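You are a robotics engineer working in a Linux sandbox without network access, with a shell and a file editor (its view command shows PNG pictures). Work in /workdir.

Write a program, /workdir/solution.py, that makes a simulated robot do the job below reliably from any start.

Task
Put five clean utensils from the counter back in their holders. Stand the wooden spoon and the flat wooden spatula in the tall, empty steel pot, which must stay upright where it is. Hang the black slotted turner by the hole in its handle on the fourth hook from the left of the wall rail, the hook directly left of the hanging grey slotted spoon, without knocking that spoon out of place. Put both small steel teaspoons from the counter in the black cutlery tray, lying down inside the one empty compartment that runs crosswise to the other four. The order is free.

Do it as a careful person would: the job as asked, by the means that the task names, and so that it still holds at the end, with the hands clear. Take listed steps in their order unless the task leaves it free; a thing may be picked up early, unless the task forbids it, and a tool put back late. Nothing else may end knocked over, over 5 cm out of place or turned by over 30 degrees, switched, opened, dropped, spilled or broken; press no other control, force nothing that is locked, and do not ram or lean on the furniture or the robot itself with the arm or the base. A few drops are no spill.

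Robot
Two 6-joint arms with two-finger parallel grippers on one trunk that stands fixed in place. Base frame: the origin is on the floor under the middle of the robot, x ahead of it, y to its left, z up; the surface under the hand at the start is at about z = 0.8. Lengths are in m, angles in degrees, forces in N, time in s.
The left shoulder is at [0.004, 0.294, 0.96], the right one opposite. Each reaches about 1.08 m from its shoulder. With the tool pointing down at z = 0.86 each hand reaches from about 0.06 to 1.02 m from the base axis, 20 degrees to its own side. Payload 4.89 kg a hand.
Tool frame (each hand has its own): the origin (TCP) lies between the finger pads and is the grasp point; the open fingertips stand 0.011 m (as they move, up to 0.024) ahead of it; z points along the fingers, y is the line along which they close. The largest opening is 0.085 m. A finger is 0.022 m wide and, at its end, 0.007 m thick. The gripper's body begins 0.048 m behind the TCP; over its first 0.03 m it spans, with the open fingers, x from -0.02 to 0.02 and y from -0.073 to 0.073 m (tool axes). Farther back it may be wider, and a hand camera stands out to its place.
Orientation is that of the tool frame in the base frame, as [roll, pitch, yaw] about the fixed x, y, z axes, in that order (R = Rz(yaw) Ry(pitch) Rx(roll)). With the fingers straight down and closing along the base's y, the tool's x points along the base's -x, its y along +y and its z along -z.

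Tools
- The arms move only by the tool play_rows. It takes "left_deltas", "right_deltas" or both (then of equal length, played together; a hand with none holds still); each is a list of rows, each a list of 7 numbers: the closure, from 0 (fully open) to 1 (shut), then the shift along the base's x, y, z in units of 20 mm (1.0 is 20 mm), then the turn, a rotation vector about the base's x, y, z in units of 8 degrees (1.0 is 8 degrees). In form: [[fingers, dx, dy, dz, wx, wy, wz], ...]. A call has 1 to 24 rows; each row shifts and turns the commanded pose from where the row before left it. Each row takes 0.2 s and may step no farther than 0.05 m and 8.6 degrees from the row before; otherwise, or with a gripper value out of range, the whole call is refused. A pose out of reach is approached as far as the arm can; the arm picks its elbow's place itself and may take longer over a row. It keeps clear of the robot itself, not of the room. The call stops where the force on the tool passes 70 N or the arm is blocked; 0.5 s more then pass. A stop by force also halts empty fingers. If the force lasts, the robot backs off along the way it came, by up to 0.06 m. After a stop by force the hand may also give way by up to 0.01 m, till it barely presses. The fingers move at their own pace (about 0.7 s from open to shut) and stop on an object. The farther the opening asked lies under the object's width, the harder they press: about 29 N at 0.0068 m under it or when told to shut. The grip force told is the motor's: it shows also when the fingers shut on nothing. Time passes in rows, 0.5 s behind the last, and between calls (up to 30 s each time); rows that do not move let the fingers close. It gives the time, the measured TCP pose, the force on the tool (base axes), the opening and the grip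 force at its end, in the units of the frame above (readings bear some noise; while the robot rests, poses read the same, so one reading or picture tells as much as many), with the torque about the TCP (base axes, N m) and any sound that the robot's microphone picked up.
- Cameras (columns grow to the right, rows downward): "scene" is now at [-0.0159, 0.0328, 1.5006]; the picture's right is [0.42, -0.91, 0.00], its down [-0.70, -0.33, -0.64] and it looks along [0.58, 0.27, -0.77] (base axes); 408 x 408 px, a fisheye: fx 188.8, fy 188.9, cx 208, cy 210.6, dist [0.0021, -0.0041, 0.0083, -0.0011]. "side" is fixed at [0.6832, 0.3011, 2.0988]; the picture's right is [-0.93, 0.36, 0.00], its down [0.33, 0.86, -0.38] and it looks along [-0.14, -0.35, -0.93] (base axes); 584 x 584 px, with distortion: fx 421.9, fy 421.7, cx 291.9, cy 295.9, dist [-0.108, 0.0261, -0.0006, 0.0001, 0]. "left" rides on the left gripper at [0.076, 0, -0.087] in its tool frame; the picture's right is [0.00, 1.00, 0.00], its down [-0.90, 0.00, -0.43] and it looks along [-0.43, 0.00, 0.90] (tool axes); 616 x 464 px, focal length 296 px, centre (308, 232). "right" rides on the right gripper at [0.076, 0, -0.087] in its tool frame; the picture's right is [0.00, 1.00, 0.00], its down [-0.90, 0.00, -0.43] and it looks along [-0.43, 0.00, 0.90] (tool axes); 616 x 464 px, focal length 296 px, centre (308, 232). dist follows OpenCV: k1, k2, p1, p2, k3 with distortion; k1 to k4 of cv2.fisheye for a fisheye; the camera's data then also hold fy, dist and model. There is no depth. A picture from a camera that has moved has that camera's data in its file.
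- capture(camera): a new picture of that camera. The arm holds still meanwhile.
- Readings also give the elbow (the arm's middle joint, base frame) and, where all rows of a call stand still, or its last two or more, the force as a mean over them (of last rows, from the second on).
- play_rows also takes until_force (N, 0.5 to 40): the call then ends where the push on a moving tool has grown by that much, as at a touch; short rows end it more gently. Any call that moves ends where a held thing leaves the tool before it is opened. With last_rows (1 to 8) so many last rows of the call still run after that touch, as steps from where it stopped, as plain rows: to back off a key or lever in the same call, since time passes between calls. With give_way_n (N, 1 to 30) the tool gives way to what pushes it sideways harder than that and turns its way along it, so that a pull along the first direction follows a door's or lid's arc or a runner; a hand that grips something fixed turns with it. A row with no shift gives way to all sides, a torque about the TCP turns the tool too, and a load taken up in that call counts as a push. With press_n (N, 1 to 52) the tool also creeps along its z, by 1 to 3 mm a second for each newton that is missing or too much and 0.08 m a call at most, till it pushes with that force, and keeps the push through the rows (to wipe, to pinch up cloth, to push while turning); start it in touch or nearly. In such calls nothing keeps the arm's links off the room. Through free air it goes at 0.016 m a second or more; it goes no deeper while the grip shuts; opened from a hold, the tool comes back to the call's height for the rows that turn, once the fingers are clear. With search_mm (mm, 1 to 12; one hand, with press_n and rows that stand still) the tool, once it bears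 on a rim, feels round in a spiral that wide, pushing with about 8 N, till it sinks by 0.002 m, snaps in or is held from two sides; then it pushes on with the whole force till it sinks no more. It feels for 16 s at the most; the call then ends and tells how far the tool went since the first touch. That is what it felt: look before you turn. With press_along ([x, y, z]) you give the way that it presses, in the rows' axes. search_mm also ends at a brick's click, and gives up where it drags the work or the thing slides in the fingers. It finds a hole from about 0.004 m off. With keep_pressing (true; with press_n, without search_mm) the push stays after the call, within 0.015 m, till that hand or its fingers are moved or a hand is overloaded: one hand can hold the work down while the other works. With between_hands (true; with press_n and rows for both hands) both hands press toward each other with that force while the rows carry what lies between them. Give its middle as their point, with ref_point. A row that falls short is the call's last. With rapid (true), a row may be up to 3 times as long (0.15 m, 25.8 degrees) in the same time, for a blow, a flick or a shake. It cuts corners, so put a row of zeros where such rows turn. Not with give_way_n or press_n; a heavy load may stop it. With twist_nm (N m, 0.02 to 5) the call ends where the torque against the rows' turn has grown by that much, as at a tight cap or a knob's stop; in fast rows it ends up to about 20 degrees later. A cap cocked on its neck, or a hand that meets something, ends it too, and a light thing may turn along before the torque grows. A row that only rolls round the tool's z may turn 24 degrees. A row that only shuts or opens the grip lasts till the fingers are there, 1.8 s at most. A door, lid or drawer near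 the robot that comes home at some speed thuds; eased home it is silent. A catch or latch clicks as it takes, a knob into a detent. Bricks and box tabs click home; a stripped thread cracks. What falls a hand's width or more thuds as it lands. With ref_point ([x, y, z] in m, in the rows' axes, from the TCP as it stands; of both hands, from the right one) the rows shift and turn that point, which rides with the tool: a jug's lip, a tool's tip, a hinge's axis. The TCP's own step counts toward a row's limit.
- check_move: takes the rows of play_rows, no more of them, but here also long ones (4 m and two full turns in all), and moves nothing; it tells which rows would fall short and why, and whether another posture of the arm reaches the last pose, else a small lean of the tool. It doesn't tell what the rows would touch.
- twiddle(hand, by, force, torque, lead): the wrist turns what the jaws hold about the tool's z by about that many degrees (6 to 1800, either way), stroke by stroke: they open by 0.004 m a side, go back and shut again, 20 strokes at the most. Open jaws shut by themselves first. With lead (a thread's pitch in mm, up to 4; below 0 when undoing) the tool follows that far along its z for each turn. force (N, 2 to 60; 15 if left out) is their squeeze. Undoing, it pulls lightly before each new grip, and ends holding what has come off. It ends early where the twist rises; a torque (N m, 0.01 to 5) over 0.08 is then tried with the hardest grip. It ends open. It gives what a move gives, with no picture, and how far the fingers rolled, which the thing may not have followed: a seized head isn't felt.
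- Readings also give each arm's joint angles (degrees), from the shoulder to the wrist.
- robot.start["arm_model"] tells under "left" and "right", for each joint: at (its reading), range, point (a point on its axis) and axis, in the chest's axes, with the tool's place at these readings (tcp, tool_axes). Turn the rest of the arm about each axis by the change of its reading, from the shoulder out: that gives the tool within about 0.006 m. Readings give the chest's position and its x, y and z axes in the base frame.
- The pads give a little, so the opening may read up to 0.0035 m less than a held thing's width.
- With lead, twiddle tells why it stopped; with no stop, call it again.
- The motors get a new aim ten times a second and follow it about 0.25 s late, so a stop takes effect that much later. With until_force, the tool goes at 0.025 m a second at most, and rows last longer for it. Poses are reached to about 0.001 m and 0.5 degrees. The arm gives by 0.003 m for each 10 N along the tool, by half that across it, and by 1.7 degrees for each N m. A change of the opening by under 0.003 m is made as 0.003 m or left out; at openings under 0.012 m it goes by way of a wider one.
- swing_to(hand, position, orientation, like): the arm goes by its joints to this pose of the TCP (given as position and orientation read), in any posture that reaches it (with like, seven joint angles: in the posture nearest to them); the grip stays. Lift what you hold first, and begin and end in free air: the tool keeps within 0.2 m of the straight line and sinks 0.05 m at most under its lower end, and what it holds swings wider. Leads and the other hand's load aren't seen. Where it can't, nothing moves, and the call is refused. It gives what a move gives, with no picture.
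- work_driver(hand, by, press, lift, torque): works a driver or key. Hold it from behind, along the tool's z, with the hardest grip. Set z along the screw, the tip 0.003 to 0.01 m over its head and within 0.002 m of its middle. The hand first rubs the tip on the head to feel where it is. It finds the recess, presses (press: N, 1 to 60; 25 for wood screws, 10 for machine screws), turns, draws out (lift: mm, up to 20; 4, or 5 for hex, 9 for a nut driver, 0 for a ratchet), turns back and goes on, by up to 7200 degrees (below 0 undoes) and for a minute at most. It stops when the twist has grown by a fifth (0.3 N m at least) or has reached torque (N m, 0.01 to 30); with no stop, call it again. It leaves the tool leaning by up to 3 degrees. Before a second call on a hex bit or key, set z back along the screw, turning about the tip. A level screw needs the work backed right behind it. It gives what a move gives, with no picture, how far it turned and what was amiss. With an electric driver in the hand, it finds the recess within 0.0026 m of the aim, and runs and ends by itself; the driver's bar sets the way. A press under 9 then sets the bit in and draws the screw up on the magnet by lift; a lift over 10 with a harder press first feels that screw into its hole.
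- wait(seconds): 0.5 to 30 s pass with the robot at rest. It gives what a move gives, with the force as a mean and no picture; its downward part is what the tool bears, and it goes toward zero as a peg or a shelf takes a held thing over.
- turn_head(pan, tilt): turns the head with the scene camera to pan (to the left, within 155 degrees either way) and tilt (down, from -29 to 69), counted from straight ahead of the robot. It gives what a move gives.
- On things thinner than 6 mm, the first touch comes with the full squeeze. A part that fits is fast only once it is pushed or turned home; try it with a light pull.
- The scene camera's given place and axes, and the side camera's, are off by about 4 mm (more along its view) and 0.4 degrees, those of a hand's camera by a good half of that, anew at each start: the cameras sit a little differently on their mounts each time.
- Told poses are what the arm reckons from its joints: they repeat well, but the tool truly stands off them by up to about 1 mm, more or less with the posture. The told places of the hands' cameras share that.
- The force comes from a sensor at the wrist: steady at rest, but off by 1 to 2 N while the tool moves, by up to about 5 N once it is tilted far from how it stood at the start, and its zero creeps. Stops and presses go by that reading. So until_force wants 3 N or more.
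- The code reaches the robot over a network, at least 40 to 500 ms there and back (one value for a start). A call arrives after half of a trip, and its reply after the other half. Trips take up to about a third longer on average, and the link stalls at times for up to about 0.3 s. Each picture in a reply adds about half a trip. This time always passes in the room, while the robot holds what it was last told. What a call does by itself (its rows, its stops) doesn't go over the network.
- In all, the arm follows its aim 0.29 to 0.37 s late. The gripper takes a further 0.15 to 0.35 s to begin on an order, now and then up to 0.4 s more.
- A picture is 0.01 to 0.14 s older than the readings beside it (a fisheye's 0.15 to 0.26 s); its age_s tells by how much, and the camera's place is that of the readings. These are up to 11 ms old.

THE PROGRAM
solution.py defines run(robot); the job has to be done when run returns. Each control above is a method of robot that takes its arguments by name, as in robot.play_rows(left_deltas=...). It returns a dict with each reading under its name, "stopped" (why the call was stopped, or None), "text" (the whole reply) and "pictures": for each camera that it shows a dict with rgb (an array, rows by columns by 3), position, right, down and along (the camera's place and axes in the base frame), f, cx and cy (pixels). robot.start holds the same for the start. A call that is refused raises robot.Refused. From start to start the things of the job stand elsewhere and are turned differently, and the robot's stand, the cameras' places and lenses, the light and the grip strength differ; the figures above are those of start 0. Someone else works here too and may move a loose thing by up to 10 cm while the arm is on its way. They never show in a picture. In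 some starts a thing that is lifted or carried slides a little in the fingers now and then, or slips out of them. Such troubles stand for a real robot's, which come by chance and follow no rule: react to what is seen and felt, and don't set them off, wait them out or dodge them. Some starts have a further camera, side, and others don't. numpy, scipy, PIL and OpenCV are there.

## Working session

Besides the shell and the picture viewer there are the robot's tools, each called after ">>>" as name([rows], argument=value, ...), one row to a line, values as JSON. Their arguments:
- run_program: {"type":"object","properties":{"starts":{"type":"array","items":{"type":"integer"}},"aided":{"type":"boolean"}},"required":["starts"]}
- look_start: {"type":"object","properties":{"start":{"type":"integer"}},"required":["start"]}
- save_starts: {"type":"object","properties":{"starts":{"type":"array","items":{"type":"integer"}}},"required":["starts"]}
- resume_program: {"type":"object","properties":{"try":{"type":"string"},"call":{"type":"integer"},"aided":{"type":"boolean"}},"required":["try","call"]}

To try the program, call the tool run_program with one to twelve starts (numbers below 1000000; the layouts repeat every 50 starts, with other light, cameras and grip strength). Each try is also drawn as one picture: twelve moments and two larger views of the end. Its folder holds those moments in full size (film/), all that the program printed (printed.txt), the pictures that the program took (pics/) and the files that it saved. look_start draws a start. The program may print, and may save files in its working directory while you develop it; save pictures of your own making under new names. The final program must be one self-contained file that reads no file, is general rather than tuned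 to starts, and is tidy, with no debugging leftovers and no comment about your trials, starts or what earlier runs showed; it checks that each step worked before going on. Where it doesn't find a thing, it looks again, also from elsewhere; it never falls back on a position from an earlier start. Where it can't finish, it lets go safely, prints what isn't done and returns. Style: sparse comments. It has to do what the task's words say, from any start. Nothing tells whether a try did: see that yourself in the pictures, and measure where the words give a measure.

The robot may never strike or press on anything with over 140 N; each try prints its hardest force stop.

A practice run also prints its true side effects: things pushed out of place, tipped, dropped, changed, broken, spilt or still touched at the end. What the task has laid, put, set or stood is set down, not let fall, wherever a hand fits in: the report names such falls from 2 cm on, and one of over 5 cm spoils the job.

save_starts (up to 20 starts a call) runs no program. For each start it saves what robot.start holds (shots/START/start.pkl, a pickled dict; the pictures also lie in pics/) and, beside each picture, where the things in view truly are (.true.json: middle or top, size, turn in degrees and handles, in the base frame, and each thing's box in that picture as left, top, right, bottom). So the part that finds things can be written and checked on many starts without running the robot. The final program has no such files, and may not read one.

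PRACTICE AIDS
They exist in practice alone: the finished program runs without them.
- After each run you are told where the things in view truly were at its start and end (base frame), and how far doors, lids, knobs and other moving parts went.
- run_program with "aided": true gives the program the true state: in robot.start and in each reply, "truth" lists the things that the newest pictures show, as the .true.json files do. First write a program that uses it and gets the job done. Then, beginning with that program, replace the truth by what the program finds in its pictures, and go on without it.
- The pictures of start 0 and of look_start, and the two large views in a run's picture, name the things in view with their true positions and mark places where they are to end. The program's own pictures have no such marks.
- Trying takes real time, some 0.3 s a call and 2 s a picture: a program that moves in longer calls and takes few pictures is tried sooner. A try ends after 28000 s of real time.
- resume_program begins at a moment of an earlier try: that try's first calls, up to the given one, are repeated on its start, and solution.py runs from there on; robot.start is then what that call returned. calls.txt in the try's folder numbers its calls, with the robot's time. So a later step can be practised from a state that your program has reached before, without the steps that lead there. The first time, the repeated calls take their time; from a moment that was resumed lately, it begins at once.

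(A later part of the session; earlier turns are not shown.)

View /workdir/view/a.png

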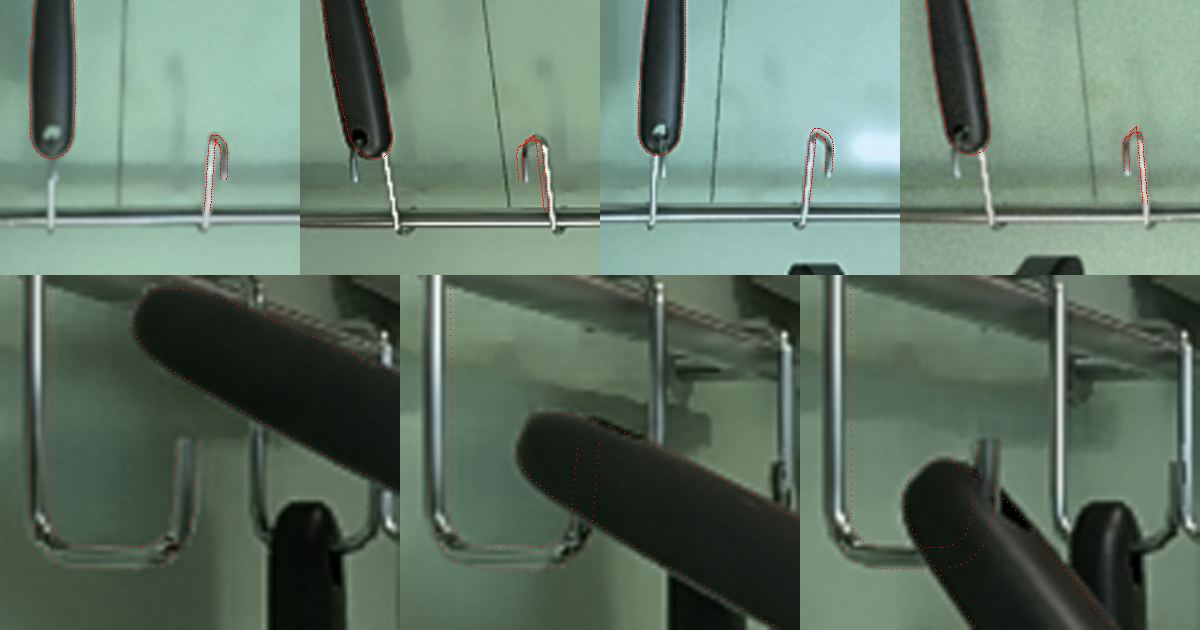

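```bash
cd /workdir; ls; ls src dev runs; wc -l src/*
```

```text
dev
pics
runs
shots
solution.py
src
start0
view
dev:
base0.py
base1.py
common.py
kin.py
lib.py
path.py
sh.py
summ.py
t1.py
t2.py
t3.py
t4.py
t5.py
t6.py
t7.py
t8.py
t9.py
v1.py
v10.py
v2.py
v3.py
v4.py
v5.py
v6.py
v7.py
v8.py
v9.py

runs:
003_start0
004_start0
005_start0
006_start0
007_start0
008_start0
008_start1
008_start11
008_start15
008_start16
008_start20
008_start3
008_start33
008_start38
008_start4
008_start5
008_start7
009_start0
010_start0
011_start0
012_start0

src:
a_core.py
b_arm.py
c_shapes.py
d_view.py
e1.py
e2.py
e3.py
e4.py
x_dbg.py
   57 src/a_core.py
   86 src/b_arm.py
   95 src/c_shapes.py
  148 src/d_view.py
   56 src/e1.py
   37 src/e2.py
   37 src/e3.py
   35 src/e4.py
   22 src/x_dbg.py
  573 total
```

```bash
cd /workdir; cat src/a_core.py src/b_arm.py
```

```text
import cv2
import numpy as np
from scipy import fft, ndimage
from scipy.spatial.transform import Rotation

X, Y, Z = np.eye(3)
COUNTER = 0.8
FULL_OPENING = 0.085
CAMERA = np.array([0.076, 0, -0.087])
CAMERA_AXES = np.array([[0, 1, 0], [-0.9025, 0, -0.4308], [-0.4308, 0, 0.9025]])


class Setback(Exception):
    """A step did not work out; the job may be tried again."""


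# ---------------------------------------------------------------- geometry

def unit(v):
    return np.asarray(v, float) / np.linalg.norm(v)


def wrap(degrees):
    return (degrees + 180) % 360 - 180


def spin(vector):
    return Rotation.from_rotvec(vector, degrees=True).as_matrix()


def spin_of(R):
    return Rotation.from_matrix(R).as_rotvec(degrees=True)


def bearing(degrees):
    return spin(Z * degrees)[:, 0]


def azimuth(v):
    return np.degrees(np.arctan2(v[1], v[0]))


def tool(heading, pitch=0.0, roll=0.0):
    """Fingers down, camera towards heading; pitch swings the fingers towards the camera's side."""
    return spin(Z * heading) @ spin(Y * -pitch) @ spin(X * roll) @ np.diag([1.0, -1.0, -1.0])


def swing_and_heading(R):
    axis = np.cross(-Z, R[:, 2])
    size = np.linalg.norm(axis)
    swing = axis * np.degrees(np.arctan2(size, -R[2, 2])) / max(size, 1e-9)
    return swing, azimuth(spin(-swing) @ R[:, 0])


def tip_ahead(opening):
    return np.sqrt(0.0573 ** 2 - (opening / 2 - 0.006) ** 2) - 0.0333


# ---------------------------------------------------------------- arms

class Arm:
    def __init__(self, robot, readings, side):
        self.robot, self.readings, self.side = robot, readings, side
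        self.sign = 1 if side == 'left' else -1
        self.shoulder = np.array([0.06, 0.42 * self.sign, 0.96])
        self.closure = 1 - min(self.width / FULL_OPENING, 1)
        self.aim = self.pose

    def read(self, name):
        return np.array(self.readings[f'{self.side}_{name}'], float)

    @property
    def pose(self):
        return self.read('position'), Rotation.from_euler('xyz', self.read('orientation'), degrees=True).as_matrix()

    @property
    def width(self):
        return float(self.read('gripper_width'))

    @property
    def force(self):
        return self.read('contact_force')

    def plane(self, p, R):
        """Azimuth of the upright plane in which the arm folds."""
        wrist = p - 0.2422 * R[:, 2] - self.shoulder
        return azimuth(wrist) + self.sign * np.degrees(np.arcsin(0.127 / max(np.hypot(*wrist[:2]), 0.128)))

    def stretch(self, p, R):
        axis = bearing(self.plane(p, R) + 90)
        wrist = p - 0.2422 * R[:, 2] - 0.1 * unit(np.cross(R[:, 2], axis)) + self.sign * 0.127 * axis
        return np.linalg.norm(wrist - self.shoulder)

    def twist(self, p, R):
        """Roughly the last joint's angle from the middle of its range."""
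        return wrap(swing_and_heading(R)[1] - self.plane(p, R) - 180)

    def play(self, poses, **options):
        """Runs through the poses, one a row. Returns why it stopped early, or None."""
        for first in range(0, len(poses), 24):
            rows = []
            for p, R in poses[first:first + 24]:
                step = (self.closure, *(p - self.aim[0]) / 0.02, *spin_of(R @ self.aim[1].T) / 8)
                rows.append([float(v) for v in step])
                self.aim = p, R
            self.readings.update(self.robot.play_rows(**{self.side + '_deltas': rows}, **options))
            if self.readings['stopped']:
                self.aim = self.pose
                return self.readings['stopped']
        return None

    def line(self, start, end, pace):
        """Poses from start to end, turning the way round that the wrist allows."""
        ends = [np.r_[p, swing_and_heading(R)[0], self.plane(p, R) + 180 + self.twist(p, R)] for p, R in (start, end)]
        change = ends[1] - ends[0]
        turn = np.linalg.norm(change[3:6]) + abs(change[6])
        count = int(max(np.linalg.norm(change[:3]) / 0.045, turn / 8) / pace) + 1
        return [(v[:3], spin(v[3:6]) @ tool(v[6])) for v in np.linspace(*ends, count + 1)[1:]]

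    def move(self, p, R=None, via=(), pace=1.0):
        self.aim = self.pose
        stops = [self.aim, *via, (np.asarray(p, float), self.aim[1] if R is None else R)]
        poses = [pose for leg in zip(stops, stops[1:]) for pose in self.line(*leg, pace)]
        stopped = self.play(poses + poses[-1:] * 2)
        if stopped or np.linalg.norm(self.pose[0] - p) > 0.01:
            raise Setback(f'the {self.side} arm did not get through: {stopped}')

    def shift(self, step, pace=1.0):
        self.move(self.pose[0] + step, pace=pace)

    def feel(self, step, force=4.0, row=0.002):
        """Creeps along step till it touches something. Returns whether it did."""
        p, R = self.aim = self.pose
        count = int(np.linalg.norm(step) / row) + 1
        return bool(self.play([(p + step * k / count, R) for k in range(1, count + 1)], until_force=force))

    def grip(self, opening):
        self.closure = 1 - opening / FULL_OPENING
        self.play([self.aim] * 2)

    def rest(self, seconds=0.5):
        self.readings.update(self.robot.wait(seconds=seconds))
```

```bash
cd /workdir; cat src/c_shapes.py src/d_view.py
```

```text
# ---------------------------------------------------------------- what things look like (mm)

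class Shape:
    """An outline, as parts that must all show, each a list of strokes with the thing to their left.
    Polarity says how surely the thing is brighter (up to 1) or darker (down to -1) than what is behind it."""

    def __init__(self, parts, channel='grey', polarity=0.0, step=0.002, R=np.eye(3)):
        points, tangents, labels = [], [], []
        for label, strokes in enumerate(parts):
            for stroke in strokes:
                stroke = np.asarray(stroke, float) @ R.T / 1000
                run = np.r_[0, np.cumsum(np.linalg.norm(np.diff(stroke, axis=0), axis=1))]
                at = np.linspace(0, run[-1], max(int(run[-1] / step), 3) + 1)
                knots = np.column_stack([np.interp(at, run, column) for column in stroke.T])
                chords = np.diff(knots, axis=0)
                points.append(knots[:-1] + chords / 2)
                tangents.append(chords / np.linalg.norm(chords, axis=1, keepdims=True))
                labels += [label] * len(chords)
        self.points, self.tangents, self.labels = np.vstack(points), np.vstack(tangents), np.array(labels)
        self.reach = np.linalg.norm(self.points[:, :2], axis=1).max()
        self.round = np.linalg.norm(self.points[:, :2], axis=1).min() > 0.9 * self.reach
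        self.channel, self.weights = channel, (polarity, 1 - abs(polarity))


def sides(sections, sight=-Z):
    """Both edges of a body along x as seen along sight; sections are (x, half width, half thickness, height)."""
    x, wide, thick, height = np.array(sections, float).T
    _, ny, nz = unit(np.cross(X, sight))
    extent = np.hypot(wide * ny, thick * nz) + 1e-9
    middle = np.column_stack([x, 0 * x, height])
    aside = np.column_stack([0 * x, wide ** 2 * ny / extent, thick ** 2 * nz / extent])
    return [middle - aside, (middle + aside)[::-1]]


def oval(centre, length, width, thickness, height):
    t = np.radians(np.linspace(165, 0, 23))
    return [(centre + length * c, width * s, thickness * s, height) for c, s in zip(np.cos(t), np.sin(t))]


def ridge(line, width, sight=-Z):
    """Both edges of a thin bar along a line of points."""
    line = np.array(line, float)
    aside = np.cross(sight, np.gradient(line, axis=0))
    aside *= width / 2 / np.linalg.norm(aside, axis=1, keepdims=True)
    return [line + aside, (line - aside)[::-1]]


def ring(radius, width, height):
    quarters = [[bearing(a) * (radius - width / 2) + Z * height for a in range(q, q + 91, 6)] for q in range(0, 360, 90)]
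    return Shape([ridge(quarter, width) for quarter in quarters], polarity=0.5, step=0.004)


TEASPOON_BODY = [[(-70, 0, 0, 1), (-68, 3.2, 1, 1), (-60, 4.2, 1, 1), (-40, 3.7, 1, 3), (-15, 3, 1, 7), (5, 2.2, 1, 11),
                  (20, 2.2, 1, 13)], oval(46, 24, 14.5, 1, 10.5)]
SPOON_BODY = [[(-150, 0, 0, 6), (-148, 5, 4, 6), (-143, 7, 5.5, 6), (64, 5.8, 5.5, 6)], oval(107, 43.5, 24.5, 4, 8)]
SPATULA_BODY = [[(-151, 0, 0, 6), (-148, 7, 4, 6), (-139, 9.7, 5.5, 6), (-126, 9, 5.5, 6), (-112, 6.8, 5.5, 6), (73, 5.7, 5, 6)],
                [(75, 6, 3, 5), (103, 28.5, 4, 6), (144, 28.5, 1, 10), (149, 0, 0, 10)]]
TURNER_BODY = [[(-168, 0, 0, 8), (-167.5, 3.3, 2.5, 8), (-166, 6.3, 4.3, 8), (-162, 10, 6, 8.2), (-155, 12.2, 7, 8.5),
                (-135, 12.7, 7.7, 9.3), (-110, 12.3, 7.6, 10.3), (-80, 10.5, 7, 11.5), (-44, 8, 6, 13)],
               [(-42, 4, 3, 13), (0, 4, 3, 17), (48, 4, 3, 10)],
               [(60, 22, 1, 7), (85, 36, 1, 4), (150, 40, 1, 2), (161, 32, 1, 2), (163, 0, 0, 2)]]
SLOTS = [edge for y in (-20, -6.6, 6.6, 20) for edge in ridge([(90, y, 4), (141, y, 2)], 4)]
HOLE = np.array([-0.155, 0, 0.0085])

TEASPOON = Shape(map(sides, TEASPOON_BODY), 'steel', 0.6)
SPOON = Shape(map(sides, SPOON_BODY), 'wood', 0.7)
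SPATULA = Shape(map(sides, SPATULA_BODY), 'wood', 0.7)
TURNER = Shape([sides(TURNER_BODY[0]), sides(TURNER_BODY[1]), sides(TURNER_BODY[2]) + SLOTS])
TRAY = Shape([[edge for y in (-177, 177) for edge in ridge([(-125, y, 50), (125, y, 50)], 6)],
              [edge for x in (-142, 142) for edge in ridge([(x, -160, 50), (x, 160, 50)], 6)],
              ridge([(-130, 105, 44), (130, 105, 44)], 3),
              [edge for x in (-68, 0, 68) for edge in ridge([(x, -165, 44), (x, 100, 44)], 3)]], polarity=0.3, step=0.006)
POT, LARGE_BOWL, SMALL_BOWL = ring(63, 5.5, 116), ring(112, 6, 64), ring(76, 5, 50)


def hook_shape(sight):
    """A rail hook from its free tip: prong, seat and stem."""
    prong = [(0, 0, 0), (1.3, 0, -12.4), (2.2, 0, -15.4), (4.6, 0, -18), (8.3, 0, -19)]
    seat = [(8.3, 0, -19), (21, 0, -19), (24.5, 0, -18), (27.1, 0, -15.5), (28, 0, -12)]
    return Shape([ridge(line, 3.5, sight) for line in (prong, seat, [(28, 0, -12), (28, 0, 28)])], 'fine', step=0.001)


def handle_shape(R, sight, length=124, channel='grey'):
    """A black handle, turned by R, from its hole."""
    sections = np.array(TURNER_BODY[0]) - [1000 * HOLE[0], 0, 0, 1000 * HOLE[2]]
    return Shape([sides(sections[sections[:, 0] <= length - 13], R.T @ sight)], channel, -1.0, 0.001, R)


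def finger_shape(R):
    """The open fingers' pads as their own camera sees them."""
    strokes = [[(-11, 42.5, -18), (-11, 42.5, 5)], [(-7, 42.5, 11), (7, 42.5, 11)], [(9.8, 43.5, 9.8), (9.8, 48.5, 9.8)],
               [(11, 49.5, 6), (11, 49.5, 1)]]
    return Shape([[np.array(stroke)[::-side] * [1, side, 1] for stroke in strokes] for side in (1, -1)], 'grey', -1.0, 0.0007, R)


# ---------------------------------------------------------------- seeing

def edge_field(image, blur, knee):
    """Per pixel the way to the brighter side, as a vector that is the longer, up to 1, the clearer the edge."""
    smooth = cv2.GaussianBlur(image, (0, 0), blur)
    slope = np.dstack([cv2.Sobel(smooth, cv2.CV_32F, *order, scale=blur / 8) for order in ((1, 0), (0, 1))])
    return slope / (np.linalg.norm(slope, axis=2, keepdims=True) + knee)


class View:
    """A hand camera's picture. Poses of shapes in it are (x, y, z, angle about an axis)."""

    def __init__(self, picture, offset, opening=None):
        self.origin = np.array(picture['position']) + offset
        self.axes = np.array([picture[key] for key in ('right', 'down', 'along')], float)
        self.f, self.centre = picture['f'], np.array([picture['cx'], picture['cy']]) - 0.5
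        rgb = picture['rgb'].astype(np.float32)
        self.clear = np.ones(rgb.shape[:2], np.float32)
        if opening is not None:
            self.mask_fingers(opening)
        plain = rgb.mean(2)
        grey = np.log(plain + 12)
        ground = rgb[(self.clear > 0) & (plain <= np.median(plain[self.clear > 0]))].mean(0) + 5
        wood = np.clip((rgb[..., 0] - rgb[..., 2] * ground[0] / ground[2]) / 60, 0, None)
        self.images = {'grey': grey, 'wood': wood, 'steel': grey - np.minimum(wood, 1.2), 'fine': plain / 500}
        self.fields = {}

    def mask_fingers(self, opening):
        half, tip = opening / 2, tip_ahead(opening)
        slabs = [[(0.011, half - 0.001, half + 0.009, tip), (0.012, half - 0.001, half + 0.016, tip - 0.04)],
                 [(0.018, half - 0.001, half + 0.03, tip - 0.04), (0.022, half - 0.001, 0.076, -0.07)]]
        for slab in slabs:
            for side in (1, -1):
                corners = np.array([(end * x, side * y, z) for x, *ys, z in slab for y in ys for end in (1, -1)])
                seen = (corners - CAMERA) @ CAMERA_AXES.T
                pixels = self.centre + self.f * seen[:, :2] / seen[:, 2:]
                cv2.fillConvexPoly(self.clear, cv2.convexHull(pixels.astype(np.int32)), 0)
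        self.clear[-18:] = 0

    def project(self, points):
        seen = (points - self.origin) @ self.axes.T
        return self.centre + self.f * seen[..., :2] / np.maximum(seen[..., 2:], 1e-3)

    def sample(self, image, pixels):
        grid = np.clip(pixels, -9, 9999).astype(np.float32).reshape(-1, pixels.shape[-2], 2)
        return cv2.remap(image, grid, None, cv2.INTER_LINEAR).reshape(pixels.shape[:-1] + image.shape[2:])

    def agreement(self, shape, poses, blur, axis=Z):
        """For each pose, how well each point of the outline lies along an edge."""
        key = shape.channel, blur
        if key not in self.fields:
            self.fields[key] = edge_field(self.images[shape.channel], blur, 0.03) * self.clear[..., None]
        turns = spin(poses[:, 3:] * -axis)
        points = shape.points @ turns + poses[:, None, :3]
        pixels = self.project(points)
        along = self.project(points + 0.0005 * shape.tangents @ turns) - pixels
        edges = self.sample(self.fields[key], pixels)
        strength = np.hypot(edges[..., 0], edges[..., 1])
        cosine = edges[..., 0] * along[..., 1] - edges[..., 1] * along[..., 0]
        cosine /= strength * np.hypot(along[..., 0], along[..., 1]) + 1e-9
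        return strength * (shape.weights[0] * cosine + shape.weights[1] * (2 * cosine ** 2 - 1))

    def parts(self, shape, pose, axis=Z):
        """For each part its mean agreement and the share of it that is in sight."""
        def pixels(points):
            return self.project(points @ spin(axis * -pose[3]) + pose[:3])

        agree = self.agreement(shape, pose[None], 1.0, axis)[0]
        seen = self.sample(self.clear, pixels(shape.points))
        if shape.channel == 'steel':
            around = [shape.points + gap * np.cross(shape.tangents, Z) for gap in (0.004, 0.007, 0.01)]
            shades = self.sample(self.images['steel'], pixels(np.array([shape.points * [1, 0.4, 1], *around])))
            agree = (agree + seen * np.tanh((shades[0] - shades[1:].max(0)) / 0.3)) / 2
        sizes, in_sight = np.bincount(shape.labels), np.bincount(shape.labels, seen)
        return np.bincount(shape.labels, agree) / np.maximum(in_sight, 0.4 * sizes), in_sight / sizes

    def score(self, shape, pose, axis=Z, whole=True):
        """From 0 (chance) to 1, held down by the weakest part. Unless whole, parts out of sight do not count."""
        parts, shares = self.parts(shape, pose, axis)
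        parts = parts if whole else parts[shares > 0.3]
        return (parts.min() + parts.mean()) / 2 if len(parts) else 0.0

    def search(self, shape, area, cell, count):
        """Likely poses of a shape that lies on the counter, within area (x0, x1, y0, y1)."""
        pad = int(shape.reach / cell) + 2
        xs, ys = (np.arange(area[i] - pad * cell, area[i + 1] + pad * cell, cell) for i in (0, 2))
        height = COUNTER + shape.points[:, 2].mean()
        pixels = self.project(np.stack([*np.meshgrid(xs, ys), np.full((len(ys), len(xs)), height)], -1))
        blur = 0.35 * cell * self.f / (self.origin[2] - height)
        field = edge_field(self.sample(cv2.GaussianBlur(self.images[shape.channel], (0, 0), blur), pixels), 0.8, 0.03)
        field = (field[..., 1] - 1j * field[..., 0]) * cv2.erode(self.sample(self.clear, pixels), np.ones((5, 5)))
        size = [cv2.getOptimalDFTSize(n) for n in field.shape]
        spectra = [fft.fft2(harmonic, size) for harmonic in (field, field ** 2 / (abs(field) + 1e-6))]
        best = np.full((len(ys) - 2 * pad, len(xs) - 2 * pad), -np.inf, np.float32)
        best_yaw = np.zeros_like(best)
        for yaw in np.arange(0, 360, 360 if shape.round else np.degrees(1.3 * cell / shape.reach)):
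            turn = spin(Z * -yaw)
            spots = np.rint((shape.points @ turn)[:, 1::-1] / cell).astype(int)
            tangents = shape.tangents @ turn @ [1, 1j, 0]
            total = 0
            for power, (weight, spectrum) in enumerate(zip(shape.weights, spectra), 1):
                if weight:
                    stencil = np.zeros(size, np.complex64)
                    np.add.at(stencil, tuple(spots.T), weight * tangents ** power)
                    total = total + spectrum * fft.fft2(stencil).conj()
            match = fft.ifft2(total).real[pad:len(ys) - pad, pad:len(xs) - pad]
            best_yaw[match > best] = yaw
            best = np.maximum(best, match)
        peaks = np.argwhere(best == ndimage.maximum_filter(best, int(0.02 / cell)))
        peaks = peaks[np.argsort(-best[tuple(peaks.T)])[:count]]
        return [self.settle(shape, (xs[j + pad], ys[i + pad], COUNTER, best_yaw[i, j])) for i, j in peaks]

    def settle(self, shape, pose, span=0.0):
        """The best fitting pose on the counter near the given one."""
        moves = [X, Y] if shape.round else [X, Y, turning(shape.reach)]
        return fit([self], shape, pose, moves, [span] * len(moves))


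def turning(radius):
    """The move of a pose's angle that carries a point at this radius by one metre."""
    return 0, 0, 0, np.degrees(1 / radius)


def fit(views, shape, pose, moves, spans=(), axis=Z):
    """Varies a pose by the moves till the outline fits best, after a scan over the spans (m) of the moves."""
    def best(trials, blur):
        chunks = np.array_split(trials, len(trials) // 3000 + 1)
        return np.concatenate([sum(view.agreement(shape, chunk, blur, axis).sum(1) for view in views) for chunk in chunks]).argmax()

    def mix(ranges):
        return np.stack(np.meshgrid(*ranges), -1).reshape(-1, len(moves)) @ moves

    moves = np.array([np.r_[move, 0][:4] for move in moves])
    pose = np.r_[pose, 0.0][:4]
    pixel = np.linalg.norm(views[0].origin - pose[:3]) / views[0].f
    if any(spans):
        trials = pose + mix([np.linspace(-span, span, 2 * int(span / pixel / 2) + 1) * (span > 2 * pixel) for span in spans])
        pose = trials[best(trials, 1.5)]
    steps = mix([(0, -pixel, pixel)] * len(moves))
    for blur, size in ((1.5, 1), (1.0, 0.5), (1.0, 0.2)):
        for _ in range(6):
            step = best(pose + size * steps, blur)
            if step == 0:
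                break
            pose = pose + size * steps[step]
    return pose
```

```bash
cd /workdir; cat src/x_dbg.py src/e2.py src/e3.py src/e4.py; cat dev/lib.py; cat dev/sh.py
```

```text
import pickle
class Dbg:
    n = 0
def true(rd, name):
    t = rd['truth']; t = t['things'] if isinstance(t, dict) else t
    return [x for x in t if x['name'] == name]
def shot(robot, rd, cam, tag=''):
    r = robot.capture(camera=cam); rd.update(r)
    p = dict(r['pictures'][cam]); p['tag'] = tag; p['cam'] = cam
    p['read'] = {k: v for k, v in rd.items() if k != 'pictures'}
    with open(f'shot{Dbg.n:03d}_{tag}.pkl', 'wb') as f: pickle.dump(p, f)
    Dbg.n += 1
    return p
def show(a, tag=''):
    print(tag, round(a.readings['clock'],1), a.read('position'), a.read('orientation'), 'j7', a.read('joint angles')[-1], 'tw', round(a.twist(*a.pose)), 'F', a.force, 'w', a.width, a.read('gripper_force'), a.readings.get('stopped') or '')
def cam_pose(eye, target, top):
    a = unit(np.subtract(target, eye)); up = unit(top - a * (a @ top))
    c, s = 0.9025, 0.4308
    x = c * up - s * a; z = s * up + c * a
    R = np.column_stack([x, np.cross(z, x), z])
    return np.asarray(eye) - R @ [0.076, 0, -0.087], R

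def run(robot):
    rd = dict(robot.start)
    L, Rt = Arm(robot, rd, 'left'), Arm(robot, rd, 'right')
    spoons = true(rd, 'teaspoon'); tray = np.array(true(rd, 'cutlery tray')[0]['top'])
    pot = np.array(true(rd, 'oil pot')[0]['top'])
    woods = [true(rd, n)[0] for n in ('wooden spatula', 'wooden spoon')]
    L.move([0.45, 0.45, 1.25], tool(180))
    a = Rt
    for t, lean in zip(woods, (65, -25)):
        c = np.array(t['centre']); yaw = t['yaw']; u = bearing(yaw)
        g = c - 0.065 * u; g[2] = 0.8
        R = tool(yaw, 20)
        a.closure = 1 - 0.04 / 0.085
        a.move(g + Z * 0.22, R, via=[(np.r_[a.pose[0][:2], 1.15], a.pose[1])]); shot(robot, rd, 'right', 'hover')
        g = g + 0.0055 * Z - R @ [0.004, 0, 0.018]
        a.move(g + Z * 0.05); shot(robot, rd, 'right', 'pre')
        a.move(g + Z * 0.01, pace=0.5)
        print(a.feel(-Z * 0.02)); show(a, 'touch')
        a.shift(Z * 0.0025); a.grip(0); show(a, 'grip')
        p, R = a.pose
        foot = R.T @ (np.r_[c[:2], 0.805] + 0.15 * u - p)
        a.shift(Z * 0.1, pace=0.5); show(a, 'up'); shot(robot, rd, 'right', 'held')
        tilt = 20
        R = tool(180 + lean, -(90 - tilt - 20))
        base = pot + bearing(lean) * 0.008
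        a.move(pot + Z * 0.15 - R @ foot, R, via=[(a.pose[0] + Z * 0.15, a.pose[1])]); show(a, 'over'); shot(robot, rd, 'right', 'over')
        L.move(*cam_pose(pot + [0.0, 0.25, 0.36], pot + Z * 0.08, -Z)); shot(robot, rd, 'left', 'over')
        ax = unit(R @ [-np.cos(np.radians(20)), 0, -np.sin(np.radians(20))])
        base = pot + bearing(lean) * 0.002
        a.move(base + ax * 0.11 - R @ foot, pace=0.5)
        a.move(base + ax * 0.02 - R @ foot, pace=0.3); show(a, 'in')
        print(a.feel(-Z * 0.03, 3)); show(a, 'down'); shot(robot, rd, 'left', 'down'); shot(robot, rd, 'right', 'down')
        a.grip(0.02); a.grip(0.04); shot(robot, rd, 'left', 'open')
        a.shift(-R[:, 2] * 0.1, pace=0.5); shot(robot, rd, 'left', 'after'); print([(x['centre'],x['tilt'],x['yaw']) for x in true(rd, t['name'])])
        a.rest(10); shot(robot, rd, 'left', 'later'); print([(x['centre'],x['tilt'],x['yaw']) for x in true(rd, t['name'])])
        L.move([0.45, 0.45, 1.25], tool(180))

def run(robot):
    rd = dict(robot.start)
    L, Rt = Arm(robot, rd, 'left'), Arm(robot, rd, 'right')
    spoons = true(rd, 'teaspoon'); tray = np.array(true(rd, 'cutlery tray')[0]['top'])
    pot = np.array(true(rd, 'oil pot')[0]['top'])
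    woods = [true(rd, n)[0] for n in ('wooden spatula', 'wooden spoon')]
    L.move([0.45, 0.45, 1.25], tool(180))
    a = Rt
    for t, lean in zip(woods, (65, -25)):
        c = np.array(t['centre']); yaw = t['yaw']; u = bearing(yaw)
        g = c - 0.065 * u; g[2] = 0.8
        R = tool(yaw, 20)
        a.closure = 1 - 0.04 / 0.085
        a.move(g + Z * 0.22, R, via=[(np.r_[a.pose[0][:2], 1.15], a.pose[1])]); shot(robot, rd, 'right', 'hover')
        g = g + 0.0055 * Z - R @ [0.004, 0, 0.018]
        a.move(g + Z * 0.05); shot(robot, rd, 'right', 'pre')
        a.move(g + Z * 0.01, pace=0.5)
        print(a.feel(-Z * 0.02)); show(a, 'touch')
        a.shift(Z * 0.0025); a.grip(0); show(a, 'grip')
        p, R = a.pose
        foot = R.T @ (np.r_[c[:2], 0.805] + 0.15 * u - p)
        a.shift(Z * 0.1, pace=0.5); show(a, 'up'); shot(robot, rd, 'right', 'held')
        tilt = 11 if lean > 0 else -11
        R = tool(180 + 30, -(90 - tilt - 20))
        out = bearing(30) * np.sign(tilt)
        base = pot + out * 0.027
        R0 = tool(180 + 30, -(90 - 20))
        a.move(base + Z * 0.15 - R0 @ foot, R0, via=[(a.pose[0] + Z * 0.15, a.pose[1])]); show(a, 'over')
        L.move(*cam_pose(pot + [-0.12, 0.2, 0.36], pot + Z * 0.08, -Z))
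        a.move(base + Z * 0.07 - R0 @ foot, pace=0.5)
        a.move(base + Z * 0.01 - R @ foot, R, pace=0.3); show(a, 'in')
        print(a.feel(-Z * 0.02, 3)); show(a, 'down'); shot(robot, rd, 'left', 'down')
        a.grip(0.016); a.grip(0.02); a.grip(0.04); shot(robot, rd, 'left', 'open')
        a.shift(-R[:, 2] * 0.1, pace=0.5); shot(robot, rd, 'left', 'after'); print([(x['centre'],x['tilt'],x['yaw']) for x in true(rd, t['name'])])
        a.rest(25); shot(robot, rd, 'left', 'later'); print([(x['centre'],x['tilt'],x['yaw']) for x in true(rd, t['name'])])
        L.move([0.45, 0.45, 1.25], tool(180))

def run(robot):
    rd = dict(robot.start)
    L, a = Arm(robot, rd, 'left'), Arm(robot, rd, 'right')
    spoons = true(rd, 'teaspoon'); tray = np.array(true(rd, 'cutlery tray')[0]['top'])
    pot = np.array(true(rd, 'oil pot')[0]['top'])
    woods = [true(rd, n)[0] for n in ('wooden spatula', 'wooden spoon')]
    L.move([0.45, 0.45, 1.25], tool(180))
    def pick(t, back, opening):
        c = np.array(t['centre']); yaw = t['yaw']
        g = c - back * bearing(yaw); g[2] = 0.8
        a.closure = 1 - opening / 0.085
        a.move(g + Z * 0.2, tool(yaw), via=[(np.r_[a.pose[0][:2], 1.15], a.pose[1])]); a.move(g + Z * 0.031, pace=0.5)
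        a.feel(-Z * 0.015); a.shift(Z * 0.002); a.grip(0); show(a, 'grip'); a.shift(Z * 0.2, pace=0.5)
    t = min(spoons, key=lambda t: t['centre'][1])
    pick(t, 0.019, 0.03)
    a.move([0.45, -0.05, 1.1], tool(180))
    L.move(*cam_pose([0.45, 0.13, 1.08], [0.45, -0.05, 1.08], -Z)); shot(robot, rd, 'left', 'tea')
    L.move([0.45, 0.45, 1.25], tool(180))
    a.move(tray + [-0.028, 0, 0.08], tool(185)); a.move(tray + [-0.028, 0, 0.032], pace=0.5); a.grip(0.016); a.shift(Z * 0.2)
    for t, phi, lean, path in zip(woods, (45, 25), (37, 35), ([(-0.01, 0.15), (-0.042, 0.012)], [(-0.03, 0.15), (-0.044, 0.03)])):
        pick(t, 0.055, 0.04)
        a.move([0.45, -0.05, 1.1], tool(180))
        L.move(*cam_pose([0.4, 0.2, 1.08], [0.4, -0.05, 1.08], -Z)); shot(robot, rd, 'left', 'side')
        L.move([0.45, 0.45, 1.25], tool(180))
        foot = np.array([0.205, 0, 0.02])
        R = tool(180 + phi, -(90 - lean))
        at = lambda s, z: pot + bearing(phi) * s + Z * z - R @ foot
        a.move(at(*path[0]), R, via=[(a.pose[0] + Z * 0.1, a.pose[1])])
        L.move(*cam_pose(pot + 0.24 * bearing(phi + 80) + Z * 0.38, pot + Z * 0.14, -Z)); shot(robot, rd, 'left', 'over')
        a.move(at(*path[1]), pace=0.3); show(a, 'in')
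        a.feel(-Z * 0.03, 3); show(a, 'down'); shot(robot, rd, 'left', 'down')
        a.grip(0.018); a.grip(0.04)
        a.shift(-R[:, 2] * 0.1, pace=0.5); shot(robot, rd, 'left', 'after'); print([(x['centre'],x['tilt'],x['yaw'],x['foot_top_z']) for n in ('wooden spatula','wooden spoon') for x in true(rd, n)])
        L.move([0.45, 0.45, 1.25], tool(180))
import sys, os, glob, pickle, time
sys.path.insert(0,'/workdir/dev')
import common
from common import truth, grid, save, load
for f in sorted(glob.glob('/workdir/src/[a-d]_*.py')): exec(compile(open(f).read(),f,'exec'))
def shots(d): return [pickle.load(open(f,'rb')) for f in sorted(glob.glob(f'/workdir/runs/{d}/shot*.pkl'))]
def view(p,off=np.zeros(3),mask=True): return View(p,Arm(None,p['read'],p['cam']).pose[1]@off,p['read'][p['cam']+'_gripper_width'] if mask else None)
def draw(im,v,shape,pose,col=(255,0,0),axis=Z,k=1,o=(0,0)):
    P=shape.points@spin(axis*pose[3]).T+pose[:3]
    for u in np.rint((v.project(P)-o+0.5)*k-0.5).astype(int):
        if 0<=u[0]<im.shape[1] and 0<=u[1]<im.shape[0]: im[u[1],u[0]]=col
STARTS=[0,1,3,4,5,7,11,15,16,20,33,38]
def goal(T,name): return np.array([t for t in T if t['name']==name and 'top' in t][0]['top'])
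def calib(p):
    v=view(p,mask=False); P,R=Arm(None,p['read'],p['cam']).pose
    q=fit([v],finger_shape(R),P,R.T,[0.007]*3); return -R.T@(q[:3]-P)
import sys
from common import *
d=sys.argv[1]; sel=[int(x) for x in sys.argv[2].split(',')]; cols=int(sys.argv[3]); sc=float(sys.argv[4]) if len(sys.argv)>4 else 1
fs=sorted(glob.glob(f'/workdir/runs/{d}*/shot*.pkl'))
ims=[]
for i in sel:
    p=pickle.load(open(fs[i],'rb')); im=p['rgb'].copy()
    cv2.putText(im,f"{i} {p['tag']}",(3,14),0,0.5,(255,255,0),1); ims.append(im)
save('a',grid(ims,cols,sc))
```

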